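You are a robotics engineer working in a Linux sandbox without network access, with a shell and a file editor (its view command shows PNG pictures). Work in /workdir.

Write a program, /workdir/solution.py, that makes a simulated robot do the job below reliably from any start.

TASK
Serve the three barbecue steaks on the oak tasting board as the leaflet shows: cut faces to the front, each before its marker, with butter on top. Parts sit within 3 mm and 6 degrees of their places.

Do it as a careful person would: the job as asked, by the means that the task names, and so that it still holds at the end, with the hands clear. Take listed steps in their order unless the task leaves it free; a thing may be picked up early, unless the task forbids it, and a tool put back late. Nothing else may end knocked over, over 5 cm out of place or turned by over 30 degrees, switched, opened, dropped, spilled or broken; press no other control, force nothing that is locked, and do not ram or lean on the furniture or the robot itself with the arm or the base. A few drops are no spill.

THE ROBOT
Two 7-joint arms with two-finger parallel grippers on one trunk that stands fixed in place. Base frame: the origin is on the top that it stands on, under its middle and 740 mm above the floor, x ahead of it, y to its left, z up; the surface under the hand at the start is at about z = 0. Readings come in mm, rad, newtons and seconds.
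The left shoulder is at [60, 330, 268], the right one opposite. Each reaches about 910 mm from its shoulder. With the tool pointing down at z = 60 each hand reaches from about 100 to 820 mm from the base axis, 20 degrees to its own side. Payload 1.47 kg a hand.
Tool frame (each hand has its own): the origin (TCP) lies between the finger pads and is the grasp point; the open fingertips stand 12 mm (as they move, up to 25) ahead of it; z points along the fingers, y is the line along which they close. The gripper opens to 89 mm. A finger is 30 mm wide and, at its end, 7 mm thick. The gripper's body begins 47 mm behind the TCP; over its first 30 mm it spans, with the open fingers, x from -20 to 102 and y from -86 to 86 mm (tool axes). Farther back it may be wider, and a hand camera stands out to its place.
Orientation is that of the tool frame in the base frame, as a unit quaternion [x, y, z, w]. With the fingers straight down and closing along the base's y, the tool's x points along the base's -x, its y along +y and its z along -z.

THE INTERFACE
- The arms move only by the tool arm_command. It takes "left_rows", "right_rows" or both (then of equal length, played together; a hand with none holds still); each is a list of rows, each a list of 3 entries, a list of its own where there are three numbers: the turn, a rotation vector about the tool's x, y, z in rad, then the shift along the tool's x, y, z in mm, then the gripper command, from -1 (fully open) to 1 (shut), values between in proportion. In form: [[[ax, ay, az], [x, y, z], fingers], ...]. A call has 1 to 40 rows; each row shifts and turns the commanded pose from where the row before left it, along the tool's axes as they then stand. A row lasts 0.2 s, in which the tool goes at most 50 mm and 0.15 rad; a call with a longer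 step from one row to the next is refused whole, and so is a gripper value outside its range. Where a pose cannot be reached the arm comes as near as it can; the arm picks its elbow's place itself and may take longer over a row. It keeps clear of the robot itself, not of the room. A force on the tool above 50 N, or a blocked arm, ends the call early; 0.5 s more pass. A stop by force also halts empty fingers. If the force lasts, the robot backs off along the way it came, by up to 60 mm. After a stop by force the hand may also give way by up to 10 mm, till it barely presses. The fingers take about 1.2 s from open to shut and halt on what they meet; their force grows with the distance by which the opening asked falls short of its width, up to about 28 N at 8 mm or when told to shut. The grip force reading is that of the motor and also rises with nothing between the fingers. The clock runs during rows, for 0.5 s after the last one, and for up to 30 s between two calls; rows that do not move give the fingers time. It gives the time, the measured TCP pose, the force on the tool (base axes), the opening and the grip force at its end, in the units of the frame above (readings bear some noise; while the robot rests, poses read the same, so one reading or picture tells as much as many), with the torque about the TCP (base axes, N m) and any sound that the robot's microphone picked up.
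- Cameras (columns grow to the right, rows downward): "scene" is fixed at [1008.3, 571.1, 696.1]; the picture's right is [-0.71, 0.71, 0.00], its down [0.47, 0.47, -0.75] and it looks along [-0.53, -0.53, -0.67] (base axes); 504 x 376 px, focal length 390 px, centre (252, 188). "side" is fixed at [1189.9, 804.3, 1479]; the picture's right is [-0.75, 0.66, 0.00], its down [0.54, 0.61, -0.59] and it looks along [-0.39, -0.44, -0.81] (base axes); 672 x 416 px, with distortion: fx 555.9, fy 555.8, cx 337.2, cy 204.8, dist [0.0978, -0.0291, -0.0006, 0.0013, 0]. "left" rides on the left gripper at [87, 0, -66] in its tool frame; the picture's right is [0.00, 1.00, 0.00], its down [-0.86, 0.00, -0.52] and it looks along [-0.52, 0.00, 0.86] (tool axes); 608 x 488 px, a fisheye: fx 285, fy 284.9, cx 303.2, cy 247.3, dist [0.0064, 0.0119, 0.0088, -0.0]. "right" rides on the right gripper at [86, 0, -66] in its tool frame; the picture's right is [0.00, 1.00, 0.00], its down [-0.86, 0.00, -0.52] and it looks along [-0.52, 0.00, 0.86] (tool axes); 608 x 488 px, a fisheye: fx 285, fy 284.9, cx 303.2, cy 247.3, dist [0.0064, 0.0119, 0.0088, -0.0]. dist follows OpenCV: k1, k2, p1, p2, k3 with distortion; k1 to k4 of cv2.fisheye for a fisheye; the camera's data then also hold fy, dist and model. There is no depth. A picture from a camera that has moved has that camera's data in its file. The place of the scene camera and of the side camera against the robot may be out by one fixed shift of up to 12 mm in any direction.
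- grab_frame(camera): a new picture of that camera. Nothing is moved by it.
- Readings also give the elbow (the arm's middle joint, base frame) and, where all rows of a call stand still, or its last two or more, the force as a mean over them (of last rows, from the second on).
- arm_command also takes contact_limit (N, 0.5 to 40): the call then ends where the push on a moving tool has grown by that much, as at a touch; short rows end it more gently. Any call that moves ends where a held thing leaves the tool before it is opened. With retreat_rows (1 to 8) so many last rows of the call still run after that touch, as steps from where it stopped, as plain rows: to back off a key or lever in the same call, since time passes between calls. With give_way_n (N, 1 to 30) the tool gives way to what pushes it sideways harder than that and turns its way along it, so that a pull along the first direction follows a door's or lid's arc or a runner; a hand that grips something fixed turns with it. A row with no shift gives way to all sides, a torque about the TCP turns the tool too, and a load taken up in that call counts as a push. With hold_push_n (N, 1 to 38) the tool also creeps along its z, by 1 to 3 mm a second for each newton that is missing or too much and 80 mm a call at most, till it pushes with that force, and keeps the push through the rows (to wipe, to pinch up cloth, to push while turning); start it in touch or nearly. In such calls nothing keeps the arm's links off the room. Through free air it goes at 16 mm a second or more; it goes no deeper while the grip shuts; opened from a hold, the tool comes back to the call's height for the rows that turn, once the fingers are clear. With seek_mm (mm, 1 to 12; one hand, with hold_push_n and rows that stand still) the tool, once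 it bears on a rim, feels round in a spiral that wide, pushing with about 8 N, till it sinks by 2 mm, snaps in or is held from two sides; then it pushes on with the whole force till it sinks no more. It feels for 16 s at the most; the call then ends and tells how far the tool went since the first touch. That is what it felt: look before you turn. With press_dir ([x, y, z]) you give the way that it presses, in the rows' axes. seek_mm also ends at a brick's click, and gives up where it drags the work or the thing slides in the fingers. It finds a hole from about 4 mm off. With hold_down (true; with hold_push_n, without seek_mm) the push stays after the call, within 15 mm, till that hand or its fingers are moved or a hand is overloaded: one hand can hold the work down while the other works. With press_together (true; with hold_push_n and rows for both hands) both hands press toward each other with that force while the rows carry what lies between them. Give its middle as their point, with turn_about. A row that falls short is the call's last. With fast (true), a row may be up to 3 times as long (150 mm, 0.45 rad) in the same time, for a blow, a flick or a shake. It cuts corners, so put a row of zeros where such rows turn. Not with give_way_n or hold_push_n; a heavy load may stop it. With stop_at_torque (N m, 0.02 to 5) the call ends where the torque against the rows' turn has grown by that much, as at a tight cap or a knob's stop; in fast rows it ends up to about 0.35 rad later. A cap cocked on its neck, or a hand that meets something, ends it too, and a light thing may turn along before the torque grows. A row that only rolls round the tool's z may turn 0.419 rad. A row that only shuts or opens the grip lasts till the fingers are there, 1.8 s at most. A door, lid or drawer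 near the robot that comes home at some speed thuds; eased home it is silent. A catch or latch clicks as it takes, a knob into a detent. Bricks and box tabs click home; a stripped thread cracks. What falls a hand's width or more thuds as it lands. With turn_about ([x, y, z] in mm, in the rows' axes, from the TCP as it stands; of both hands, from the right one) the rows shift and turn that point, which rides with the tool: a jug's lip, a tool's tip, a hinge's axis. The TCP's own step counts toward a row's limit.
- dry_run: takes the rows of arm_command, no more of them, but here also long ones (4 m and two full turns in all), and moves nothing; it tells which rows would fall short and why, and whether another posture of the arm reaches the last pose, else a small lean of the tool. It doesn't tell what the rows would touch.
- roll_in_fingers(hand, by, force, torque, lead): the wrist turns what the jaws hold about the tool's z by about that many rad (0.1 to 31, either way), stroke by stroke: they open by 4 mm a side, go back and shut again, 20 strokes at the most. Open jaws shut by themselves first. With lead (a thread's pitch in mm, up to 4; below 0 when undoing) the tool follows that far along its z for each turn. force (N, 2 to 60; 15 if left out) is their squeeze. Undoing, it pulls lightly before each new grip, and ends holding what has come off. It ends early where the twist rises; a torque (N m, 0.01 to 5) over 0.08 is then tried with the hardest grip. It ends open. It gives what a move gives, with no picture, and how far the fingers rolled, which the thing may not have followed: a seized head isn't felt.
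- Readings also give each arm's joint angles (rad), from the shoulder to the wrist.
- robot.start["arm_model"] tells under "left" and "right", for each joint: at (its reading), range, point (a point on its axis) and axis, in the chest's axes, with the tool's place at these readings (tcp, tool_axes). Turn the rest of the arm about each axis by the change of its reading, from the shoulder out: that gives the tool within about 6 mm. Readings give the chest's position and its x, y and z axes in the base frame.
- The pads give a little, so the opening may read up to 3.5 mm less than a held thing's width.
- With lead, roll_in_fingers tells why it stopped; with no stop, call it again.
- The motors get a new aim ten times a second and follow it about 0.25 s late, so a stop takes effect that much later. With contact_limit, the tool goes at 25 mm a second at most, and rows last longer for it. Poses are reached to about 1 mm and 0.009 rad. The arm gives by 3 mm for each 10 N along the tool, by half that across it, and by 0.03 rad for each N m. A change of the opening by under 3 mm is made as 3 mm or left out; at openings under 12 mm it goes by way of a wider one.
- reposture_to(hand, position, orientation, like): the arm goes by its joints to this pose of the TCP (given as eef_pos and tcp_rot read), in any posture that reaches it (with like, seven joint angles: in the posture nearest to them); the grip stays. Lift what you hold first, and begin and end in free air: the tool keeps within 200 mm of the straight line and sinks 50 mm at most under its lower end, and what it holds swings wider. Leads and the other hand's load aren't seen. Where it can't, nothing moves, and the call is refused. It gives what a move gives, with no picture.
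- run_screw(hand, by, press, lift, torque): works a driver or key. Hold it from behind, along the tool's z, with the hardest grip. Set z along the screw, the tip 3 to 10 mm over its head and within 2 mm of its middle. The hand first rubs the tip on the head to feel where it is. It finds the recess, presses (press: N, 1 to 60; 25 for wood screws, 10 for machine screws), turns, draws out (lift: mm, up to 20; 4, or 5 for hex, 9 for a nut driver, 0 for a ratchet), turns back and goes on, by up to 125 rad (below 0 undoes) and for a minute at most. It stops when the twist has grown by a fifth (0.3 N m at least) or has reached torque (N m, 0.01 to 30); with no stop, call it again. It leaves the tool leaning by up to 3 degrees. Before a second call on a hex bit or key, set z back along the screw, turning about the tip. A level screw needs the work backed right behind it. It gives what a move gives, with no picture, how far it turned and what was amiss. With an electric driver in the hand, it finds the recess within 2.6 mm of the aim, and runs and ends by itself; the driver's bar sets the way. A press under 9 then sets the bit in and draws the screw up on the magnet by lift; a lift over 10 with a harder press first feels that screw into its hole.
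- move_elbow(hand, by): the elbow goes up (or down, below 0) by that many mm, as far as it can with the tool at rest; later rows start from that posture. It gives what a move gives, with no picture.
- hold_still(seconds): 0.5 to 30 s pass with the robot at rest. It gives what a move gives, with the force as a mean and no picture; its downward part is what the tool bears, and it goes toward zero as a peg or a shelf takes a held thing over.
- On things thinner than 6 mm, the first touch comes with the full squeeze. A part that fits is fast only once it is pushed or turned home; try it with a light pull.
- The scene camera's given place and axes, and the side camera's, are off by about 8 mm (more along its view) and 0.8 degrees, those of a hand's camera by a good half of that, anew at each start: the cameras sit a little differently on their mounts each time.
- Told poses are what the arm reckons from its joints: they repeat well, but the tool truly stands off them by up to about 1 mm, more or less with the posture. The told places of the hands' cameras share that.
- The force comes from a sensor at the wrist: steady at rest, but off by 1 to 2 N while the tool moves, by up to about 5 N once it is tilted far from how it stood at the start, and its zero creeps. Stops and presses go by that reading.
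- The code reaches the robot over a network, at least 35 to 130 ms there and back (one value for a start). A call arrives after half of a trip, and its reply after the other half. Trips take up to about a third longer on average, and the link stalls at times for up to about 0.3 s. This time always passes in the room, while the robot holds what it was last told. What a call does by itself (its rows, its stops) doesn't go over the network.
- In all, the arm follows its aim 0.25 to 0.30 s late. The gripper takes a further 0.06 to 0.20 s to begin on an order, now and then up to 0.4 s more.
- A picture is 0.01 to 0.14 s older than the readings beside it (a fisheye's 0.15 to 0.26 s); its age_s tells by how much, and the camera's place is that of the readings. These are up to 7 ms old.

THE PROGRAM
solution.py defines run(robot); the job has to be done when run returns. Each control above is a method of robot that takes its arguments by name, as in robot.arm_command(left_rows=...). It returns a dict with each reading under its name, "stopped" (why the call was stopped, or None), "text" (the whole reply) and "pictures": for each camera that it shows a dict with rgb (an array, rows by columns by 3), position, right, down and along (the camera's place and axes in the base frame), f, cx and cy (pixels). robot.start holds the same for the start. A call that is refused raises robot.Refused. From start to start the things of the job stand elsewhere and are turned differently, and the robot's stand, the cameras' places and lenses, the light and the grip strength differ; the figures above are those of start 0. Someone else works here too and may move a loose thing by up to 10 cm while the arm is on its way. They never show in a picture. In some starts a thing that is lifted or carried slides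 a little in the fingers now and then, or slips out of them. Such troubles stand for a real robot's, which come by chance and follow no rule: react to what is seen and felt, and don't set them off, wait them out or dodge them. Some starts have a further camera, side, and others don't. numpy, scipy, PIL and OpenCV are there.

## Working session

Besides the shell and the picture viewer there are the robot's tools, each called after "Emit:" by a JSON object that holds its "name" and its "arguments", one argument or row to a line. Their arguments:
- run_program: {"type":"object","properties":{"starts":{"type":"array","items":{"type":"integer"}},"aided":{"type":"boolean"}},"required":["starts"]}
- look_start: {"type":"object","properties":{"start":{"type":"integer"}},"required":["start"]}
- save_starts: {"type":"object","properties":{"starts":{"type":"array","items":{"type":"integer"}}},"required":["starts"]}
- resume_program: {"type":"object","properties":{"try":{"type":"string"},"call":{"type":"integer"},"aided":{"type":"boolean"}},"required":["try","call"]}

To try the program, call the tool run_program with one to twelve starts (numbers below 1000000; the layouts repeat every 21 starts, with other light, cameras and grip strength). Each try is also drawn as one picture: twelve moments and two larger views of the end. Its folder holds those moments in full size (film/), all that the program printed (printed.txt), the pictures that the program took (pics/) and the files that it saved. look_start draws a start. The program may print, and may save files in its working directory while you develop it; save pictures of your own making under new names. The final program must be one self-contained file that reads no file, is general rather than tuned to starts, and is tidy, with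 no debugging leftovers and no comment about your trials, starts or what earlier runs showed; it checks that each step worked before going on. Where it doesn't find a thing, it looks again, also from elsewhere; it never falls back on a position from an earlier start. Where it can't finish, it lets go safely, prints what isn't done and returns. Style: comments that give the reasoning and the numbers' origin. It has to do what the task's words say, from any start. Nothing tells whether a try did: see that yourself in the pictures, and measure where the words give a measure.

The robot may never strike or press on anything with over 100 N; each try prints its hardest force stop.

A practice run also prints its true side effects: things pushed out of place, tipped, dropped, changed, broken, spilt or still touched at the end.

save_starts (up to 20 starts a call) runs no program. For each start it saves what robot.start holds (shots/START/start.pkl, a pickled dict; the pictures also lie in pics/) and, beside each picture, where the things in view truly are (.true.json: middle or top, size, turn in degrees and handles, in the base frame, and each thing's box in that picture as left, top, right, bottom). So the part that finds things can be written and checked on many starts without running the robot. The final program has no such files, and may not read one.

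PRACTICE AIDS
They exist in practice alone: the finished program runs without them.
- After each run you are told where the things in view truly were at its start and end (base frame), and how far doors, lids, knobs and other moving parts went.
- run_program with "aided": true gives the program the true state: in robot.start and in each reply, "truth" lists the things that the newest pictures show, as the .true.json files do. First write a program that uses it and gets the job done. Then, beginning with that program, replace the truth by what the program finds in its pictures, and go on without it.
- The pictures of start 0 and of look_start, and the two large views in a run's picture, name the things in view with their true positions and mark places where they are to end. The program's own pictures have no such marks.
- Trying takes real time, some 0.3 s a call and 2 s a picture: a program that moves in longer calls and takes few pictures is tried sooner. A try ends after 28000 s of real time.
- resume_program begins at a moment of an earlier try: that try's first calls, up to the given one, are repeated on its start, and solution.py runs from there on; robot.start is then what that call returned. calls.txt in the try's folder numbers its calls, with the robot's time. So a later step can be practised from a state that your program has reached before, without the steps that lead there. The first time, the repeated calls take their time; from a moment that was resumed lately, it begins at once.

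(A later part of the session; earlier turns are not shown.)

```bash
cd /workdir && cat src/e_search.py
```

```text
# ---------------------------------------------------------------- finding things

class Kind(Shape):
    """A sort of thing: its shape, the ways it may lie, and how many turns about its axis leave it the same."""

    def __init__(self, name, solids, attitudes=(), fold=1, rims=()):
        super().__init__(solids, rims)
        self.name, self.fold = name, fold
        self.attitudes = [np.eye(4)] + [about(axis, angle) for axis, angle in attitudes]

    def tumbles(self):
        """Attitudes 45 degrees apart, for a part that has fallen and may lean anyhow."""
        rolls = range(0, 360 // self.fold, 45) if self.fold else [0]
        return [about(X, tilt) @ about(Z, roll) for tilt in (45, 90, 135) for roll in rolls] + [np.eye(4), about(X, 180)]

    def equivalents(self, pose):
        """The poses that look the same as this one."""
        count = self.fold or 24
        return np.array([pose @ about(Z, 360 * k / count) for k in range(count)])

    def off(self, pose, goal):
        """How far, in mm at its middle and in degrees, a thing of this kind is from a goal."""
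        distance = norm(moved(pose, self.middle) - moved(goal, self.middle))
        if self.fold == ROUND:
            return distance, lean(inv(goal) @ pose)
        return distance, min(gap(pose, same)[1] for same in self.equivalents(goal))


ROUND = 0  # as a fold: the same at every turn
BOARD = Kind("board", board(), rims=RIMS)
LEAFLET = Kind("leaflet", leaflet())
TRAYS = [Kind("pine tray", pine_tray()), Kind("white tray", white_tray())]
DISH = Kind("dish", dish(), [], 2)
STEAKS = [Kind(f"{name} steak", steak(name), [(Y, 40), (Y, -40), (Y, 90), (Y, -90), (X, 180)])
          for name in ("rare", "medium", "well")]
BUTTER = Kind("butter", butter(), [(X, 40), (X, 90)], ROUND)
MARKERS = [Kind(f"{name} marker", marker(colour), [(X, 90)], 2)
           for name, colour in (("rare", "red"), ("medium", "pink"), ("well", "brown"))]
DIPS = [Kind(f"{name} dip", dip(cup, filling), [(X, 20), (X, 90)], ROUND) for name, cup, filling in
        (("barbecue", "green", "barbecue"), ("chili", "white", "chili"), ("horseradish", "orange", "cream"))]
BOTTLE = Kind("bottle", bottle(), [(X, 90), (Y, 90)], 2)
MILL = Kind("mill", mill(), [(X, 91)], ROUND)
BRUSH = Kind("brush", brush(), [(X, 87.5)], ROUND)
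# Things of one shape are looked for together and then told apart by their colours.
FAMILIES = [[BOARD], [LEAFLET], TRAYS[:1], TRAYS[1:], [DISH], STEAKS, [BUTTER], [BOTTLE], [MILL], [BRUSH], DIPS, MARKERS]
LARGE, TALL = [BOARD, LEAFLET, *TRAYS], [BOTTLE, MILL, BRUSH]
EVERYWHERE = (180, -660), (760, 660)
RANDOM = np.random.default_rng(0)


def ground(places, things):
    """The height of the topmost known surface at each place."""
    sky = np.array([500, 0, 1e6])
    points = np.c_[places[:, :2], np.zeros(len(places))]
    return norm(points - sky, axis=1) - first_hits(sky, points, things)[0]


def best_views(views, place, count):
    """The nearest views that show a place clear of the fingers."""
    def shows(view):
        return view.inside(view.project(place)) and first_hits(view.eye[:3, 3], place[None], [view.hand])[1][0] < 0

    return sorted(filter(shows, views), key=lambda view: norm(view.eye[:3, 3] - place))[:count]


def plan(views, points, colours):
    """How far the views agree that each point shows one of these colours, as log odds against the background."""
    total, count = np.zeros((2, len(points)))
    for view in views:
        cells = view.cell(view.project(points))
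        seen = norm(points - view.eye[:3, 3], axis=1) < np.minimum(view.depth[cells] + 8, 650)
        total += seen * np.clip(LIKELY[np.c_[colours], view.codes[cells]].max(0) - view.background[cells], -3, 3)
        count += seen
    return (total - 2) / (count + 1)


def wide_area(views, colour, low, high, border):
    """The largest area of a colour, as a list with one slab; empty if it is no larger than a part."""
    grid = np.mgrid[0:900:6, -900:900:6, 0:1][..., 0].transpose(1, 2, 0) + max(high / 2, 0) * Z
    odds = plan(views, grid.reshape(-1, 3), [COLOUR[colour]]).reshape(grid.shape[:2])
    areas, _ = label(binary_opening(odds > 0.5, np.ones((3, 3))))
    sizes = np.bincount(areas[areas > 0], minlength=1)
    if sizes.max() * 6 ** 2 < 90 ** 2:
        return []
    outline = cv2.convexHull(np.float32(grid[maximum_filter(areas == sizes.argmax(), 1 + border // 3), :2]))
    return [slab(colour, cv2.approxPolyDP(outline, 5, True)[:, 0], low, high)]


def seeds(kind, views, known, region):
    """Places at which the views agree on a patch of the kind's colours, the clearest first."""
    (low, high), step = region, 12 if kind in LARGE else 4
    grid = np.mgrid[low[0]:high[0]:step, low[1]:high[1]:step].transpose(1, 2, 0)
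    places = grid.reshape(-1, 2)
    floor, found = ground(places, known), []
    size = np.sort(kind.high - kind.low)[1] / step
    # One level is just over what lies there, the other near the top of a thing that stands in a holder.
    for level in (np.maximum(floor, 0) + 6, np.clip(floor, 0, 12) + 0.8 * kind.high[2]):
        points = np.c_[places, level]
        odds = np.where(floor > -1, plan(views, points, np.unique(kind.colours)), -1).reshape(grid.shape[:2])
        patch = gaussian_filter(np.maximum(odds, -0.5), size / 6)
        patch -= 0.5 * np.maximum(gaussian_filter(odds, size), 0)  # wide areas of the colour are something else
        peaks = np.flatnonzero((patch == maximum_filter(patch, ceil(size))) & (patch > -0.3))
        found += [(patch.flat[i], points[i]) for i in peaks]
    chosen = []
    for _, place in sorted(found, key=lambda item: -item[0]):
        if all(norm(place[:2] - other[:2]) > size * step / 2 for other in chosen):
            chosen.append(place)
    return chosen


def turns(vectors):
    poses = np.tile(np.eye(4), (len(vectors), 1, 1))
    poses[:, :3, :3] = Rotation.from_rotvec(vectors).as_matrix()
    return poses


def settle(kind, attitude, wobble, seed, views, known):
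    """The pose near a seed that best explains the colours: random tries, drawn ever closer round the best."""
    corners, count = moved(attitude, kind.corners - kind.middle), 200
    spread = np.ptp(corners[:, :2], axis=0).max() / 4
    # The leaflet stands at the back, to be read from the front.
    yaws = RANDOM.normal(pi / 2, 0.2, (count, 1)) if kind is LEAFLET else RANDOM.uniform(-pi, pi, (count, 1))
    poses = turns(yaws * Z) @ attitude
    poses[:, :2, 3] = seed[:2] + RANDOM.normal(0, spread * 0.7, (count, 2))
    loose = kind not in LARGE
    floor = np.maximum(ground(poses[:, :3, 3], known), 0) * loose
    floor[::2] = np.minimum(floor[::2], 10)  # it may stand in a holder or pocket, not on it
    poses[:, 2, 3] = floor - corners[:, 2].min()
    for scale in (1, 0.6, 0.35, 0.2, 0):
        merit = paint(kind, poses @ shift(*-kind.middle), views)[0]
        best = np.argsort(-merit)[:8]
        if not scale:
            return poses[best[0]] @ shift(*-kind.middle), merit[best[0]]
        poses = np.tile(poses[best], (12, 1, 1))
        jitter = RANDOM.normal(0, scale, (len(poses), 6)) * (np.arange(len(poses)) >= 8)[:, None]
        poses[:, :3, :3] = turns(jitter[:, 3:] * [wobble * loose, wobble * loose, 0.3])[:, :3, :3] @ poses[:, :3, :3]
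        poses[:, :3, 3] += jitter[:, :3] * [spread / 2, spread / 2, 3 * loose]


def spun(kind, pose, angle):
    """A pose turned about the thing's own axis."""
    return pose @ shift(*kind.middle) @ about(Z, angle) @ shift(*-kind.middle)


def odds(thing, views):
    """Mean log odds, over the pixels that a thing should cover, that it is there."""
    merit, area = paint(thing.shape, thing.pose[None], views)
    return merit[0] / (area[0] + 100)


def candidates(kind, count, views, known, region, fallen):
    """Fitted guesses for a kind, each with a mark for how well edges and colours agree, and its views."""
    large = kind in LARGE
    slack = (30, 30, 0.3, 0.1, 0.1, 8) if large else (5, 5, 4, 15, 15, 10)
    for seed in seeds(kind, views, known, region)[:count + 3]:
        near = best_views(views, seed, 5)
        starts = [(attitude, 0.04) for attitude in kind.attitudes[:1] + kind.attitudes]
        starts += [(attitude, 0.25) for attitude in kind.tumbles() if fallen and not large]
        tries = sorted((settle(kind, *start, seed, near, known) for start in starts), key=lambda item: -item[1])
        poses = [pose for pose, merit in tries[:7 if fallen else 3] if merit > 0.6 * tries[0][1] or large]
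        if fallen and not large:  # a shadow or a dark pocket beside it may have drawn the colours' guess aside
            poses += [shift(*step) @ pose for pose in poses[:1] for step in circle(24, 0)[::4]]
        if kind is LEAFLET:  # the white arms beside it make its colour a poor guide along its width
            poses = [pose @ shift(x) for pose in poses for x in (-80, 0, 80)]
        for pose in poses:
            rough = Thing(kind.name, kind, pose)
            fit(rough, near, known, slack, (32, 22, 14, 9, 6) if large else (7,))
            for angle in (0, 180) if kind.fold == 1 else (0,):
                thing = Thing(kind.name, kind, spun(kind, rough.pose, angle))
                share = fit(thing, near, known, slack, (5, 3, 2))
                # A tray's holder is small, so a tie goes to the usual way round, with the holder at the back.
                mark = share + 0.2 * odds(thing, near) + 0.03 * thing.pose[1, 0] * (kind in TRAYS)
                rests = ground(thing.centre[None], known) > -1 and (large or moved(thing.pose, kind.corners)[:, 2].min() > -6)
                # The board is first looked for with cameras whose errors are not yet known, so its edges fit badly.
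                if rests and mark > 0.55 and share > (0.1 if kind is BOARD else 0.35 if large else 0.25):
                    yield mark, thing, near


def overlap(a, b):
    """Whether two guesses claim the same room."""
    return any(np.mean(q.outside(moved(p.pose, p.shape.skin)) < 1) > 0.25 for p, q in ((a, b), (b, a)))


def search(kinds, views, known, region=EVERYWHERE, fallen=False):
    """Looks for one thing of each kind in the list; gives those that it finds."""
    found = []
    for family in FAMILIES:
        wanted = [kind for kind in kinds if kind in family]
        if not wanted:
            continue
        for view in views:
            view.expect(known + found)
        guesses = [guess for kind in dict.fromkeys(wanted)
                   for guess in candidates(kind, len(wanted), views, known + found, region, fallen)]
        best = []
        for _, thing, near in sorted(guesses, key=lambda guess: -guess[0]):
            if len(best) < len(wanted) and not any(overlap(thing, other) for other, _ in best):
                best.append((thing, near))
        namings = [[Thing(kind.name, kind, thing.pose) for kind, (thing, _) in zip(order, best)]
                   for order in itertools.permutations(wanted, len(best))]
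        found += max(namings, key=lambda things: sum(odds(thing, near) for thing, (_, near) in zip(things, best)))
    return found


def refit(thing, views, things, seats=(), reaches=(8, 5, 3, 2)):
    """Fits a part anew and gives the share of its edges that were found.

    A free fit is unsure of height and tilt, so the part is taken to rest flat on a level top, or in one of the
    seats (each a pose, and whether a pocket holds it there), wherever that explains the views about as well.
    """
    others, before = [other for other in things if other is not thing], thing.pose
    kind, share = thing.shape, fit(thing, views, others, (3, 3, 2, 6, 6, 4), reaches)
    up = max((same[:3, :3] @ attitude[2, :3] for same in kind.equivalents(thing.pose) for attitude in kind.attitudes),
             key=lambda direction: direction[2])
    flat = shift(*thing.centre) @ turn(swing(up, Z)) @ shift(*-thing.centre) @ thing.pose
    corners = moved(flat, (kind.corners - kind.middle) * 1.05 + kind.middle)
    foot = moved(flat, kind.corners)[:, 2].min()
    levels = ground(np.vstack([thing.centre, corners[corners[:, 2] < foot + 2]]), others)

    def resting(pose, pocket):
        guess = Thing(kind.name, kind, pose)
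        if pocket:
            return fit(guess, views, others, (0.5, 0.5, 0.5, 1, 1, 0.6), (2.5, 2)), guess.pose
        return fit(guess, views, others, (3, 3, 0.05, 0.01, 0.01, 4), reaches[1:]), guess.pose

    rests = [(0.75 * share, thing.pose)]
    if up[2] > cos(radians(12)) and levels.max() - 1 < levels[0] < 12 and abs(foot - levels[0]) < 6:
        rests.append(resting(shift(z=levels[0] - foot) @ flat, False))
    for seat, pocket in seats:
        if np.all(np.less(kind.off(thing.pose, seat), (7, 12))):
            rests.append(resting(seat if pocket else shift(z=seat[2, 3] - flat[2, 3]) @ flat, pocket))
        elif kind.off(before, seat)[0] < 3:
            rests.append(resting(seat if pocket else before, pocket))
    agreed, thing.pose = max(rests, key=lambda rest: rest[0])
    return max(agreed, share)


def flecked(thing, height, views):
    """Whether the butter's face at this height shows dark flecks; None if no view has it clear and near."""
    face = moved(thing.pose, np.vstack([circle(diameter, height) for diameter in np.arange(1, 18, 1.5)]))
    normal, darkest = unit(face.mean(0) - thing.centre), []
    for view in best_views(views, face.mean(0), 4):
        eye = view.eye[:3, 3]
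        clear = np.all(first_hits(eye, face, [view.hand, thing])[1] == 1)
        if clear and normal @ unit(eye - thing.centre) > 0.45 and norm(eye - thing.centre) < 230:
            # Shadows shade the face smoothly; only the flecks are darker than their near surroundings.
            red = view.rgb[..., 0]
            around = cv2.morphologyEx(red, cv2.MORPH_CLOSE, np.ones((5, 5), np.uint8))
            column, row = np.round(view.project(face)).astype(int).T
            darkest.append(np.percentile(red[row, column] / np.maximum(around[row, column], 1), 2))
    log("flecks", height=height, darkest=darkest)
    return min(darkest) < 0.9 if darkest else None


def turn_flecks_up(thing, views):
    """The butter looks the same either way up but for its flecks; turns its pose over if they say so."""
    if flecked(thing, 12, views) is not True and (flecked(thing, 0, views) or flecked(thing, 12, views) is False):
        thing.pose = thing.pose @ shift(z=12) @ about(X, 180)
```

```bash
cd /workdir && cat src/f_plan.py
```

```text
# ---------------------------------------------------------------- planning

class Relief:
    """Heights of everything on the table, widened by 2, 8 and 16 mm for three grades of clearance."""

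    CELL, LOW, HIGH = 2, np.array([100, -800]), np.array([800, 800])

    def __init__(self, things):
        grid = np.mgrid[self.LOW[0]:self.HIGH[0]:self.CELL, self.LOW[1]:self.HIGH[1]:self.CELL].transpose(1, 2, 0)
        heights = np.zeros(grid.shape[:2], np.float32)
        for thing in things:
            if thing.name != "table":
                low, high = np.sort(self.cells(moved(thing.pose, thing.shape.corners)), axis=0)[[0, -1]]
                window = np.s_[low[0]:high[0] + 1, low[1]:high[1] + 1]
                tops = ground(grid[window].reshape(-1, 2), [thing]).reshape(heights[window].shape)
                heights[window] = np.maximum(heights[window], tops)
        self.heights = {radius: cv2.dilate(heights, cv2.getStructuringElement(cv2.MORPH_ELLIPSE, (radius + 1,) * 2))
                        for radius in (0, 2, 8, 16)}

    def cells(self, points):
        return ((np.clip(points[..., :2], self.LOW, self.HIGH - self.CELL) - self.LOW) / self.CELL + 0.5).astype(int)

    def under(self, points, radius):
        cells = self.cells(points)
        return self.heights[radius][cells[..., 0], cells[..., 1]]

    def room(self, poses, points, radius):
        """For each pose, how far the lowest of the points that ride on it is above the relief."""
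        placed = np.float32(points) @ np.float32(poses[:, :3, :3].transpose(0, 2, 1)) + np.float32(poses[:, None, :3, 3])
        return (placed[..., 2] - self.under(placed, radius)).min(1)


@lru_cache(maxsize=None)
def hand_points(opening):
    """Points on the edges of the finger pads, and points on the rest of the hand."""
    def wire(solids, spacing):
        return np.vstack([np.linspace(a, b, ceil(norm(a - b) / spacing) + 1) for solid in solids for a, b in solid.edges])

    solids = gripper(opening)
    rest = np.vstack([wire(solids[4:-1], 14)] + [solid.skin(18) for solid in solids[4:]])
    return np.unique(wire(solids[:4], 5), axis=0), rest[np.unique(rest // 6, axis=0, return_index=True)[1]]


class Grip:
    """A way to hold a part: between which faces (axis, width), where, and how far the fingertips may go past that."""

    def __init__(self, axis, width, height, depths, shut=None, cost=0.0, thin=False):
        self.axis, self.width, self.centre, self.depths, self.cost = axis, width, height * Z, depths, cost
        self.thin = thin  # the pads only get at a narrow edge: with their tips, or with a corner if the hand leans
        self.soft = shut is not None
        self.shut = shut if self.soft else max(width - 8, 0)
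        self.wide = max(width + 10, 16)

    def holds(self, opening):
        """Whether an opening shows that the jaws have halted on the part."""
        return (self.shut + 0.6 if self.soft else self.width - 2.5) < opening < self.width + 3

    def tools(self, both_ways):
        """Tool poses in the part's frame, pitched and shifted in steps, each with a cost for being unusual."""
        base, both_ways = turn(swing(Y, self.axis)), both_ways or self.axis is Z
        poses, costs = [], []
        sides = (0, -10, 10, -15, 15) if self.thin else (0, -5, 5, -10, 10)
        for flip, pitch, side, depth in itertools.product((0, 180)[:1 + both_ways], range(-180, 180, 15), sides, self.depths):
            poses.append(shift(*self.centre) @ base @ about(Z, flip) @ about(Y, pitch) @ DOWN
                         @ shift(side, 0, depth - fingertip(self.width)))
            costs.append(self.cost + abs(side) / 10 + self.depths.index(depth) / 2)
        return np.array(poses), np.array(costs)


# A deep grip lets a part slide a long way before it is lost, but the fingertips have to stay above the pocket or
# the dish's rim when the part is seated. Steak and butter dent from 7 N on, so the jaws are asked for only a little
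# less than their width, which squeezes them with about 5 N. The later grips serve for parts that lie on their side.
GRIPS = {DISH: [Grip(X, 58, 14, (5, 3, 1))], BUTTER: [Grip(X, 24, 6, (3.5, 1.5, -0.5), shut=21)],
         BOTTLE: [Grip(Y, 32, 77, (9, 4, 0))] + [Grip(X, 56, height, (11, 7, 4), cost=0.7) for height in (49, 76, 22)],
         MILL: [Grip(X, 38, 74, (12, 6)), Grip(X, 37, 49, (12, 8, 5), cost=0.3), Grip(X, 38, 91, (12, 8, 5), cost=1),
                Grip(X, 42, 12, (12, 8, 5), cost=1)],
         BRUSH: [Grip(X, 22, 118, (22, 14, 6)), Grip(X, 12, 62, (5, 3), cost=1)],
         **{kind: [Grip(X, 44, 20, (4.5, 2.5, 0.5), shut=41.4), Grip(Y, 73, 2, (10, 7, 4), shut=70.4, cost=3)]
            for kind in STEAKS},
         **{kind: [Grip(Y, 4, 42, (14, 6, -1)), Grip(Y, 4, 12, (4,), cost=2), Grip(X, 46, 52, (8, 0), cost=2, thin=True),
                   Grip(X, 24, 20, (0,), cost=3, thin=True), Grip(X, 24, 7, (0,), cost=4, thin=True),
                   Grip(Z, 64, 32, (0, -3), cost=4, thin=True)] for kind in MARKERS},
         **{kind: [Grip(X, 44, 23, (12, 9, 6))] for kind in DIPS}}


class Holds:
    """All ways to hold a part at any of some poses, with what they cost for leaning and for coming near things."""

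    def __init__(self, kind, poses, others, lean_cost=0.5, alike=True):
        self.poses = np.array(poses)
        around = Relief(others)
        beside = Relief(others + [Thing(kind.name, kind, poses[0])]) if alike else around
        self.rise = 50 if np.ptp(moved(poses[0], kind.corners)[:, 2]) < 70 else 80
        self.styles, tools, costs = [], [], []
        for grip in GRIPS[kind]:
            local, unusual = grip.tools(kind.fold == 1)
            self.styles += [(grip, tool) for tool in local]
            tools.append(self.poses @ local[:, None])
            tilt = np.degrees(np.arccos(np.clip(-tools[-1][..., 2, 2], -1, 1)))
            cost = np.where(tilt < 62, unusual[:, None] / 2 + lean_cost * (tilt / 20 + (tilt / 50) ** 2), np.inf)
            (pads, rest), (shut_pads, _) = hand_points(grip.wide), hand_points(grip.width)
            for relief, points, radius, need, price in (
                    (around, shut_pads, 2, 0.7, np.inf), (beside, pads, 2, 0.7, np.inf), (around, rest, 8, 5, np.inf),
                    (beside, rest, 0, 3, np.inf), (around, pads, 8, 0.7, 0.4), (around, rest, 16, 8, 0.6)):
                still = np.isfinite(cost)
                cost[still] += np.where(relief.room(tools[-1][still], points, radius) > need, 0, price)
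            costs.append(cost)
        self.tools, self.costs, self.relief = np.vstack(tools), np.vstack(costs), around

    def best(self, arm, style):
        """The cost and the part's pose for the handiest way in which an arm can use a style."""
        least, pose = np.inf, None
        for k in np.argsort(self.costs[style]):
            cost, tool = self.costs[style, k], self.tools[style, k]
            if cost >= least:
                break
            if arm.reaches(tool) and arm.reaches(shift(z=self.rise) @ tool):
                joints = arm.posture(tool)
                cost += 0.06 * joints[6] ** 2 + max(0, 1 - arm.elbow_room(joints) / 15)
                cost += 2 * arm.shuns(tool)
                if cost < least and self.forearm_clear(arm.chain(joints)[1]):
                    least, pose = cost, self.poses[k]
        return least, pose

    def forearm_clear(self, points):
        line = np.vstack([np.linspace(points[3], points[4], 12), points[5]])
        return self.relief.room(np.array([shift(x, y) for x in (-45, 45) for y in (-45, 45)]), line, 16).min() > 75


class Route:
    """One arm's cheapest way to take a part from one pose to another without changing its grip."""

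    def __init__(self, thing, picks, places, arms, place=None):
        self.thing, self.place, self.cost = thing, place, np.inf
        bounds = picks.costs.min(1) + places.costs.min(1)
        for style in np.argsort(bounds):
            if bounds[style] + 0.3 >= self.cost:
                break
            for arm in arms:
                cost, start = picks.best(arm, style)
                more, goal = places.best(arm, style) if start is not None else (np.inf, None)
                if goal is not None:
                    cost += more + norm(start[:3, 3] - arm.shoulder) / 1000
                    if cost < self.cost:
                        self.cost, self.arm, self.style, self.start, self.goal = cost, arm, style, start, goal
                        self.grip, self.tool = picks.styles[style]

    def plus(self, cost):
        self.cost += cost
        return self


def cheapest(routes):
    return min(routes, key=lambda route: route.cost)


def free_spots(kind, things, near):
    """Two level, empty places for a part, near a point; a tall part is best kept a hand's width from all else."""
    spots = np.mgrid[330:680:25, -640:641:25].reshape(2, -1).T
    relief = Relief(things)

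    def round_spots(radius):
        return spots[:, None] + np.vstack([circle(2 * r, 0)[:, :2] for r in np.linspace(5, radius, ceil(radius / 20))])

    def open_within(radius):
        return relief.under(round_spots(radius), 16).max(1) < 12

    foot = round_spots(np.ptp(kind.corners, axis=0).max() / 2 + 15)
    level = relief.under(foot, 0).min(1)
    free = (relief.under(foot, 8).max(1) < level + 1) & open_within(80)
    free &= ground(round_spots(110).reshape(-1, 2), things[:1]).reshape(len(spots), -1).min(1) > -1
    # An arm has the most ways to hold a part about 480 mm from its shoulder.
    stretch = abs(np.hypot(spots[:, 0] - 60, abs(spots[:, 1]) - 330) - 480)
    cramped = sum(150 * ~open_within(radius) for radius in (105, 135)) * (kind in TALL)
    chosen = []
    for k in np.argsort(norm(spots - near[:2], axis=1) + stretch + cramped):
        if free[k] and len(chosen) < 2 and all(norm(spots[k] - spot[:2]) > 100 for spot in chosen):
            chosen.append(np.r_[spots[k], level[k]])
    return chosen


def laid(kind, spot, attitude):
    """Poses at all headings for a part on a spot. One that will only fall into place there is let go 2 mm up."""
    corners = moved(attitude, kind.corners - kind.middle)
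    height = 2 * (kind is BUTTER and lean(attitude) > 1) - corners[:, 2].min()
    flips = (0, 180) if lean(attitude) > 1 and kind.fold != 1 else (0,)
    return [shift(*spot + height * Z) @ about(Z, yaw) @ attitude @ about(Z, flip) @ shift(*-kind.middle)
            for yaw in range(0, 360, 30) for flip in flips]


REGRIP = 1.5  # what setting a part down and taking it again costs, as much as leaning the hand by 15 degrees


def detour(thing, picks, others, arms, goals=None, target=None):
    """The cheapest first leg of a way over free spots: on to the goals, or just out of the way if there are none."""
    kind, stands = thing.shape, thing.shape not in (*MARKERS, BRUSH)
    spots = free_spots(kind, others + [thing], thing.centre)
    if goals:
        spots += [spot for spot in free_spots(kind, others, target[:3, 3]) if all(norm(spot - old) > 100 for old in spots)]

    def leg(start, end):
        return Route(thing, start, end, arms)

    def at(spot, attitude):
        return Holds(kind, laid(kind, spot, attitude), others, alike=False)

    routes = [leg(picks, picks).plus(np.inf)]
    for spot in spots:
        # Butter and steak are too low to be laid flat by a leaning hand, but they fall flat from 40 degrees.
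        upright = [at(spot, attitude) for attitude in kind.attitudes if stands and lean(attitude) < 60]
        finish = leg(upright[0], goals).cost + REGRIP if goals and stands else 0
        routes += [leg(picks, landing).plus(finish + (k > 0) / 2) for k, landing in enumerate(upright)]
        for attitude in kind.attitudes:
            if lean(attitude) > 60 and (lean(thing.pose) > 60 or not stands):
                lying, rest = at(spot, attitude), 0
                if goals:
                    onward = cheapest([leg(lying, goals)] + [leg(lying, landing).plus(finish + 0.5) for landing in upright])
                    rest = onward.cost + REGRIP
                    if rest < np.inf:
                        routes.append(leg(picks, Holds(kind, kind.equivalents(onward.start), others)).plus(rest))
                routes.append(leg(picks, lying).plus(rest + 3 * REGRIP))  # at a heading that may need yet another move
    if thing.fallen and cheapest(routes).cost == np.inf:
        # Set down just as it leans, it falls into one of its usual ways of lying, with room all round it.
        routes += [leg(picks, at(spot, shift(*-thing.pose[:3, 3]) @ thing.pose)).plus(50) for spot in spots]
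    return cheapest(routes)


def way_out(thing, others, arms):
    """How to slide a low part toward open ground with shut fingertips on its top: arm, tool pose and step, or None."""
    kind, around, (pads, rest) = thing.shape, Relief(others), hand_points(0)
    skin, size = moved(thing.pose, kind.skin), kind.high - kind.low
    spots = moved(thing.pose, kind.middle + np.c_[[0, 0.2, -0.2]] * size * (size == size.max()))
    spots[:, 2] = ground(spots, [thing])
    tools = []
    for pitch, spot, yaw, roll in itertools.product((0, 20, 40), spots, range(0, 360, 30), range(0, 360, 90)):
        attitude = about(Z, yaw) @ about(Y, pitch) @ about(Z, roll) @ DOWN
        tips = moved(attitude, pads)
        tools.append(shift(*spot - tips[tips[:, 2] < tips[:, 2].min() + 0.5].mean(0)) @ attitude)
    steps = np.vstack([circle(2 * length, 0)[::2] for length in (30, 60, 90)])
    rings = thing.centre + steps[:, None] + np.vstack([circle(2 * radius, 0) for radius in (30, 50, 70, 90)])
    crowding = np.clip(around.under(rings, 8) - skin[:, 2].min(), 0, 60).mean(1)
    on_table = ground(rings.reshape(-1, 3), others[:1]).reshape(len(steps), -1).min(1) > -1
    for step in steps[on_table][np.argsort(crowding[on_table])]:
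        way = np.array([shift(*share * step) for share in np.linspace(0, 1, 10)])
        room = around.room(way, skin, 0)
        for tool in tools if room.min() > min(room[0], 0) - 1.5 else ():
            if around.room(way @ tool, pads, 2).min() > 0.7 and around.room(way @ tool, rest, 8).min() > 5:
                for arm in sorted(arms, key=lambda arm: norm(arm.shoulder - thing.centre)):
                    if all(arm.reaches(end @ tool) for end in (shift(z=30), way[0], way[-1])) and not arm.shuns(tool):
                        return arm, tool, step
    return None
```

```bash
cd /workdir && cat src/g_scout.py
```

```text
# ---------------------------------------------------------------- moving about and looking

def camera_at(place, yaw, pitch=0):
    """The tool pose that puts the camera at a place, looking down and along a heading."""
    return shift(*place) @ about(Z, yaw) @ about(Y, pitch) @ DOWN @ shift(*-MOUNT[:3, 3])


class Scout:
    """Knows what is where on the table, moves the arms clear of it, and looks to keep that knowledge true."""

    def __init__(self, robot, places):
        self.arms = [Arm(robot, side) for side in ("left", "right")]
        self.places = places
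        self.things = [slab("table", oblong(1400, 1400, 0), -30, 0)]
        self.lost = [Thing(kind.name, kind) for kind in [LEAFLET, *TRAYS] + [place.kind for place in places]]
        self.board = None

    def others(self, *things):
        return [other for other in self.things if other not in things]

    def parts(self):
        """The parts that are known and not in a hand."""
        return [thing for thing in self.others(*[arm.load for arm in self.arms]) if thing.shape in GRIPS]

    def on_board(self, thing):
        return bool(np.all(abs(moved(inv(self.board.pose), thing.centre)[:2]) < BOARD.high[:2]))

    def nearer_arm(self, place):
        return self.arms[int(place[1] < 0)]

    def obstacles(self, arm):
        """A lost thing may still be about where it was."""
        return Relief(self.others(arm.load) + [thing for thing in self.lost if thing.pose is not None])

    @staticmethod
    def outline(arm):
        """Points on the hand, as it is and as it is told to open, and on what it holds; in the tool's frame."""
        load = [moved(arm.held, arm.load.shape.skin)] if arm.load else []
        return np.vstack([*hand_points(round(arm.opening)), *hand_points(round(arm.asked)), *load])

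    @staticmethod
    def slack(arm):
        """About how far the load can slide down and still be in the fingers."""
        tips = moved(arm.pose, hand_points(round(arm.opening))[0])[:, 2].min()
        return min(moved(arm.pose @ arm.held, arm.load.shape.corners)[:, 2].max() - tips, 34)

    def move(self, arm, goal):
        for other in self.arms:
            if other is not arm and gap(other.pose, other.home)[0] > 20:
                self.cross(other, other.home)
        self.cross(arm, goal)

    def cross(self, arm, goal, fine=False):
        """Goes up, across and down. A load is kept as low as the things on its way allow, so that it falls only a
        little if it slips; an empty hand arches over the tallest parts, which someone may have moved."""
        if not arm.reaches(goal):
            raise Trouble(f"the {arm.side} arm cannot reach {goal[:3, 3].round()}")
        way, points = arm.line(arm.aim, goal), self.outline(arm)
        margin, radius, pace = (2.5, 2, 6) if fine else (max(18, self.slack(arm)), 16, 30) if arm.load else (18, 16, 45)
        along = 10.0 * np.arange(len(way))
        way[:, 1, 3] -= arm.sign * np.maximum(arm.overhang(way) - abs(along[:, None] - along), 0).max(1) * (not fine)
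        floor = np.minimum(1.5 * np.minimum(along, along[::-1]), 160) * (arm.load is None)
        if any(thing.shape in TALL for thing in self.lost):
            floor = 160
        heights = way[:, 2, 3] + np.maximum(margin - self.obstacles(arm).room(way, points, radius), 0)
        if not fine:
            heights = np.maximum(heights, floor - (points @ way[:, 2, :3].T).min(0))
        # One smooth hump: no steeper than 45 degrees, and with no dips.
        heights = (heights - abs(along[:, None] - along)).max(1)
        way[:, 2, 3] = np.minimum(np.maximum.accumulate(heights), np.maximum.accumulate(heights[::-1])[::-1])
        legs = [arm.paced(leg, pace) for leg in ([arm.aim, way[0]], way, [way[-1], goal])]
        if fine:
            arm.fly(sum(legs, []))
        else:
            arm.travel(*legs)

    def viewpoint(self, arm, pose):
        """A pose to look from, as near to this one as the things and the arm's reach allow; or None."""
        relief, points = self.obstacles(arm), self.outline(arm)
        outward = unit((pose[:3, 3] - arm.shoulder) * [1, 1, 0])
        for slide in (0, 30, -30, 60, -60, 90, -90, -120, -150):
            there = shift(*slide * outward) @ pose
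            there = shift(z=max(20 - relief.room(there[None], points, 16)[0], 0)) @ there
            if arm.reaches(there, back=0.55):
                return there
        return None

    def look(self, arm, pose=None):
        if pose is not None:
            self.move(arm, pose)
        view = arm.picture()
        view.balance(self.things)
        return view

    def look_from(self, arm, poses):
        poses = [self.viewpoint(arm, pose) for pose in poses]
        return [self.look(arm, pose) for pose in poses if pose is not None]

    def look_over_side(self, arm, nudge=0):
        """Four views from all round the arm's half of the table, from above the leaflet's top."""
        arm.asked, side = OPEN, arm.sign
        return self.look_from(arm, [camera_at((x + nudge, (y - nudge) * side, 350), yaw * side) for x, y, yaw in
                                    ((500, 560, -90), (620, 430, 180), (480, 300, 180), (500, 220, 90))])

    def look_round(self, arm, place, height, turns, slant=10):
        """Views of a place, each from a turn of the wrist and a pitch in degrees, and so far off the vertical."""
        poses = []
        for yaw, pitch in turns:
            heading = arm.bearing(place) + arm.sign * radians(yaw)
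            back = height * np.tan(radians(slant - pitch))
            poses.append(camera_at(place + [-back * cos(heading), -back * sin(heading), height], degrees(heading), pitch))
        if not arm.load:
            arm.asked = OPEN
        return self.look_from(arm, poses)

    def look_over_board(self, arm):
        return self.look_round(arm, self.board.centre, 295, ((55, 0), (140, 15), (225, -15), (305, 0)))

    def survey(self):
        """Finds the table and the board, calibrates both cameras on the board, then finds all else."""
        for arm in self.arms:
            arm.glide(shift(z=max(0, 300 - arm.pose[2, 3])) @ arm.pose, 40)
            arm.reposture(arm.home, arm.posture(arm.home))
        views = []
        for nudge in (0, 30, 60):
            views += [view for arm in self.arms for view in self.look_over_side(arm, nudge)]
            for view in views:
                view.expect([])
            self.things = wide_area(views, "table", -30, 0, 0) or self.things[:1]
            self.arms[1].wall = -self.things[0].shape.low[1]  # the table's right end stands against a wall
            for self.board in search([BOARD], views, self.things):
                rounds = [(arm, self.look_over_board(arm)) for arm in self.arms[::-1]]
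                if all([calibrate(arm, some, self.board, self.things) for arm, some in rounds]):
                    views += [view for _, some in rounds for view in some]
                    self.things.append(self.board)
                    for view in views:
                        view.expect(self.things)
                    self.things += wide_area(views, "cloth", 0, 60, 18)
                    self.find(views)
                    return
        self.board = None
        raise Trouble("the board was not found")

    def seats(self, kind):
        """The poses in which a kind may rest in its places. A marker has play enough in its slot to lean."""
        leans = [shift(z=8) @ about(X, angle) @ shift(z=-8) for angle in ((0, -3, 3) if kind in MARKERS else (0,))]
        return [(self.board.pose @ place.pose @ rock, not place.on) for place in self.places if place.kind is kind for rock in leans]

    def find(self, views, region=EVERYWHERE):
        """Looks for all lost things in some views."""
        found = []
        fallen = any(thing.fallen for thing in self.lost)
        for new in search([thing.shape for thing in self.lost], views, self.things, region, fallen):
            found.append(next(thing for thing in self.lost if thing.shape is new.shape))
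            found[-1].pose = new.pose
            self.lost.remove(found[-1])
        self.things += found
        for thing in found:
            if thing.shape in GRIPS:
                refit(thing, best_views(views, thing.centre, 5), self.things, self.seats(thing.shape), (3, 2, 2))
            elif thing.shape is LEAFLET:
                for arm in self.arms:
                    arm.fence = moved(thing.pose, LEAFLET_EDGES)
        log("find", found=found, lost=[thing.name for thing in self.lost], views=views)

    def lose(self, thing):
        thing.checked, thing.fallen = False, True
        if thing in self.things:
            self.things.remove(thing)
            self.lost.append(thing)

    def look_again(self):
        """Looks for what is lost: first round where it was last, then over the whole table."""
        for thing in list(self.lost):
            if thing in self.lost and thing.pose is not None:
                place = thing.centre * [1, 1, 0]
                views = self.look_round(self.nearer_arm(place), place, 270, ((60, 0), (140, 10), (220, -15), (300, 0)))
                self.find(views, (place[:2] - 200, place[:2] + 200))
        if self.lost:
            nudge = RANDOM.uniform(0, 60)
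            self.find([view for arm in self.arms for view in self.look_over_side(arm, nudge) + self.look_over_board(arm)])

    def see_board(self, arm, views):
        """Fits the board anew, with all that rides on it: the arms' errors vary from place to place, and the
        board slides under a push of some 8 N. False if it had to be looked for."""
        riders = [thing for thing in self.parts() if self.on_board(thing)]
        seen = Thing(BOARD.name, BOARD, self.board.pose)
        share = fit(seen, views, self.others(self.board), (3, 3, 0.7, 0.2, 0.2, 0.6), (10, 6, 4, 3, 2))
        log("board", share=share, moved=inv(self.board.pose) @ seen.pose)
        if share < 0.35:
            found = search([BOARD], self.look_over_board(arm), self.others(self.board, *riders))
            if not found:
                raise Trouble("the board is not where it was")
            # Filled pockets no longer tell which way round it lies, but nobody turns it right round.
            seen.pose = min((spun(BOARD, found[0].pose, angle) for angle in (0, 180)), key=lambda pose: gap(pose, self.board.pose)[1])
        change = seen.pose @ inv(self.board.pose)
        for thing in riders + [self.board]:
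            thing.pose = change @ thing.pose
        return share >= 0.35

    def close_poses(self, arm, thing, tool):
        """Two poses to see a part from: just above a pose of the tool, and with an upright hand to one side."""
        pads = hand_points(round(arm.asked))[0]
        rise = max(40, 14 - Relief([thing]).room(tool[None], pads, 16)[0])
        upright = shift(*tool[:3, 3]) @ turn(swing(tool[:3, 2], -Z)) @ shift(*-tool[:3, 3]) @ tool
        wishes = [upright @ shift(-back, side, -rise - 50) for back in (50, 0) for side in (85, -85)]
        asides = [(gap(wish, pose)[0] // 20, k, pose) for k, wish in enumerate(wishes)
                  if (pose := self.viewpoint(arm, wish)) is not None]
        return [shift(z=rise) @ tool] + [pose for _, _, pose in sorted(asides)[:1]]

    def examine(self, arm, thing, views):
        """Fits a part to close views, and gives it up for lost if they do not show it."""
        if not views or self.on_board(thing) and not self.see_board(arm, views):
            raise Trouble(f"the {thing.name} could not be checked")
        kind, others, seats = thing.shape, self.others(thing), self.seats(thing.shape)
        for view in views:
            view.expect(others)

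        def mark(guess):
            return refit(guess, views, others, seats) + 0.2 * odds(guess, views), guess

        # From afar, a small part's tilt can be taken wrongly, so it is also looked for afresh.
        guesses = [mark(Thing(kind.name, kind, thing.pose))]
        if not (guesses[0][0] > 0.5 and any(kind.off(guesses[0][1].pose, seat)[0] < 3 for seat, _ in seats)):
            region = thing.centre[:2] - 30, thing.centre[:2] + 30
            guesses += map(mark, search([kind], views, others, region, thing.fallen or guesses[0][0] < 0.55))
        best, guess = max(guesses, key=lambda item: item[0])
        log("examine", thing=guess, marks=[item[0] for item in guesses], odds=[odds(guess, [view]) for view in views],
            change=kind.off(guess.pose, thing.pose), at=inv(self.board.pose) @ guess.pose, views=views,
            names=[odds(Thing(other.name, other, guess.pose), views) for family in FAMILIES if kind in family for other in family])
        # Glossy parts mirror the board and the hand casts a shadow, so colours count only where they flatly disagree.
        if best < (0.25 if kind in TALL else 0.35) or min(odds(guess, [view]) for view in views) < -1.2:
            self.lose(thing)
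            raise Trouble(f"the {thing.name} is not where it was")
        thing.pose, thing.checked = guess.pose, True
        if kind is BUTTER:
            turn_flecks_up(thing, views)

    def examine_from_round(self, thing):
        """A close look at a part from three sides, low enough to see an upright face."""
        arm = self.nearer_arm(thing.centre)
        self.examine(arm, thing, self.look_round(arm, thing.centre, 150, ((70, 0), (180, 0), (290, 0)), slant=35))

    def review(self):
        """Looks over the board and marks the parts on it that may have been disturbed."""
        arm = self.nearer_arm(self.board.centre)
        views = self.look_over_board(arm)
        if not self.see_board(arm, views):
            views = self.look_over_board(arm)
        for thing in filter(self.on_board, self.parts()):
            seen = Thing(thing.name, thing.shape, thing.pose)
            share = fit(seen, views, self.others(thing), (2, 2, 0.05, 0.01, 0.01, 3), (5, 3, 2))
            distance, angle = thing.shape.off(seen.pose, thing.pose)
            log("review", thing=thing.name, share=share, distance=distance, angle=angle, views=views)
            if share < 0.2 or distance > 1.8 or angle > 4:
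                thing.checked = False
```

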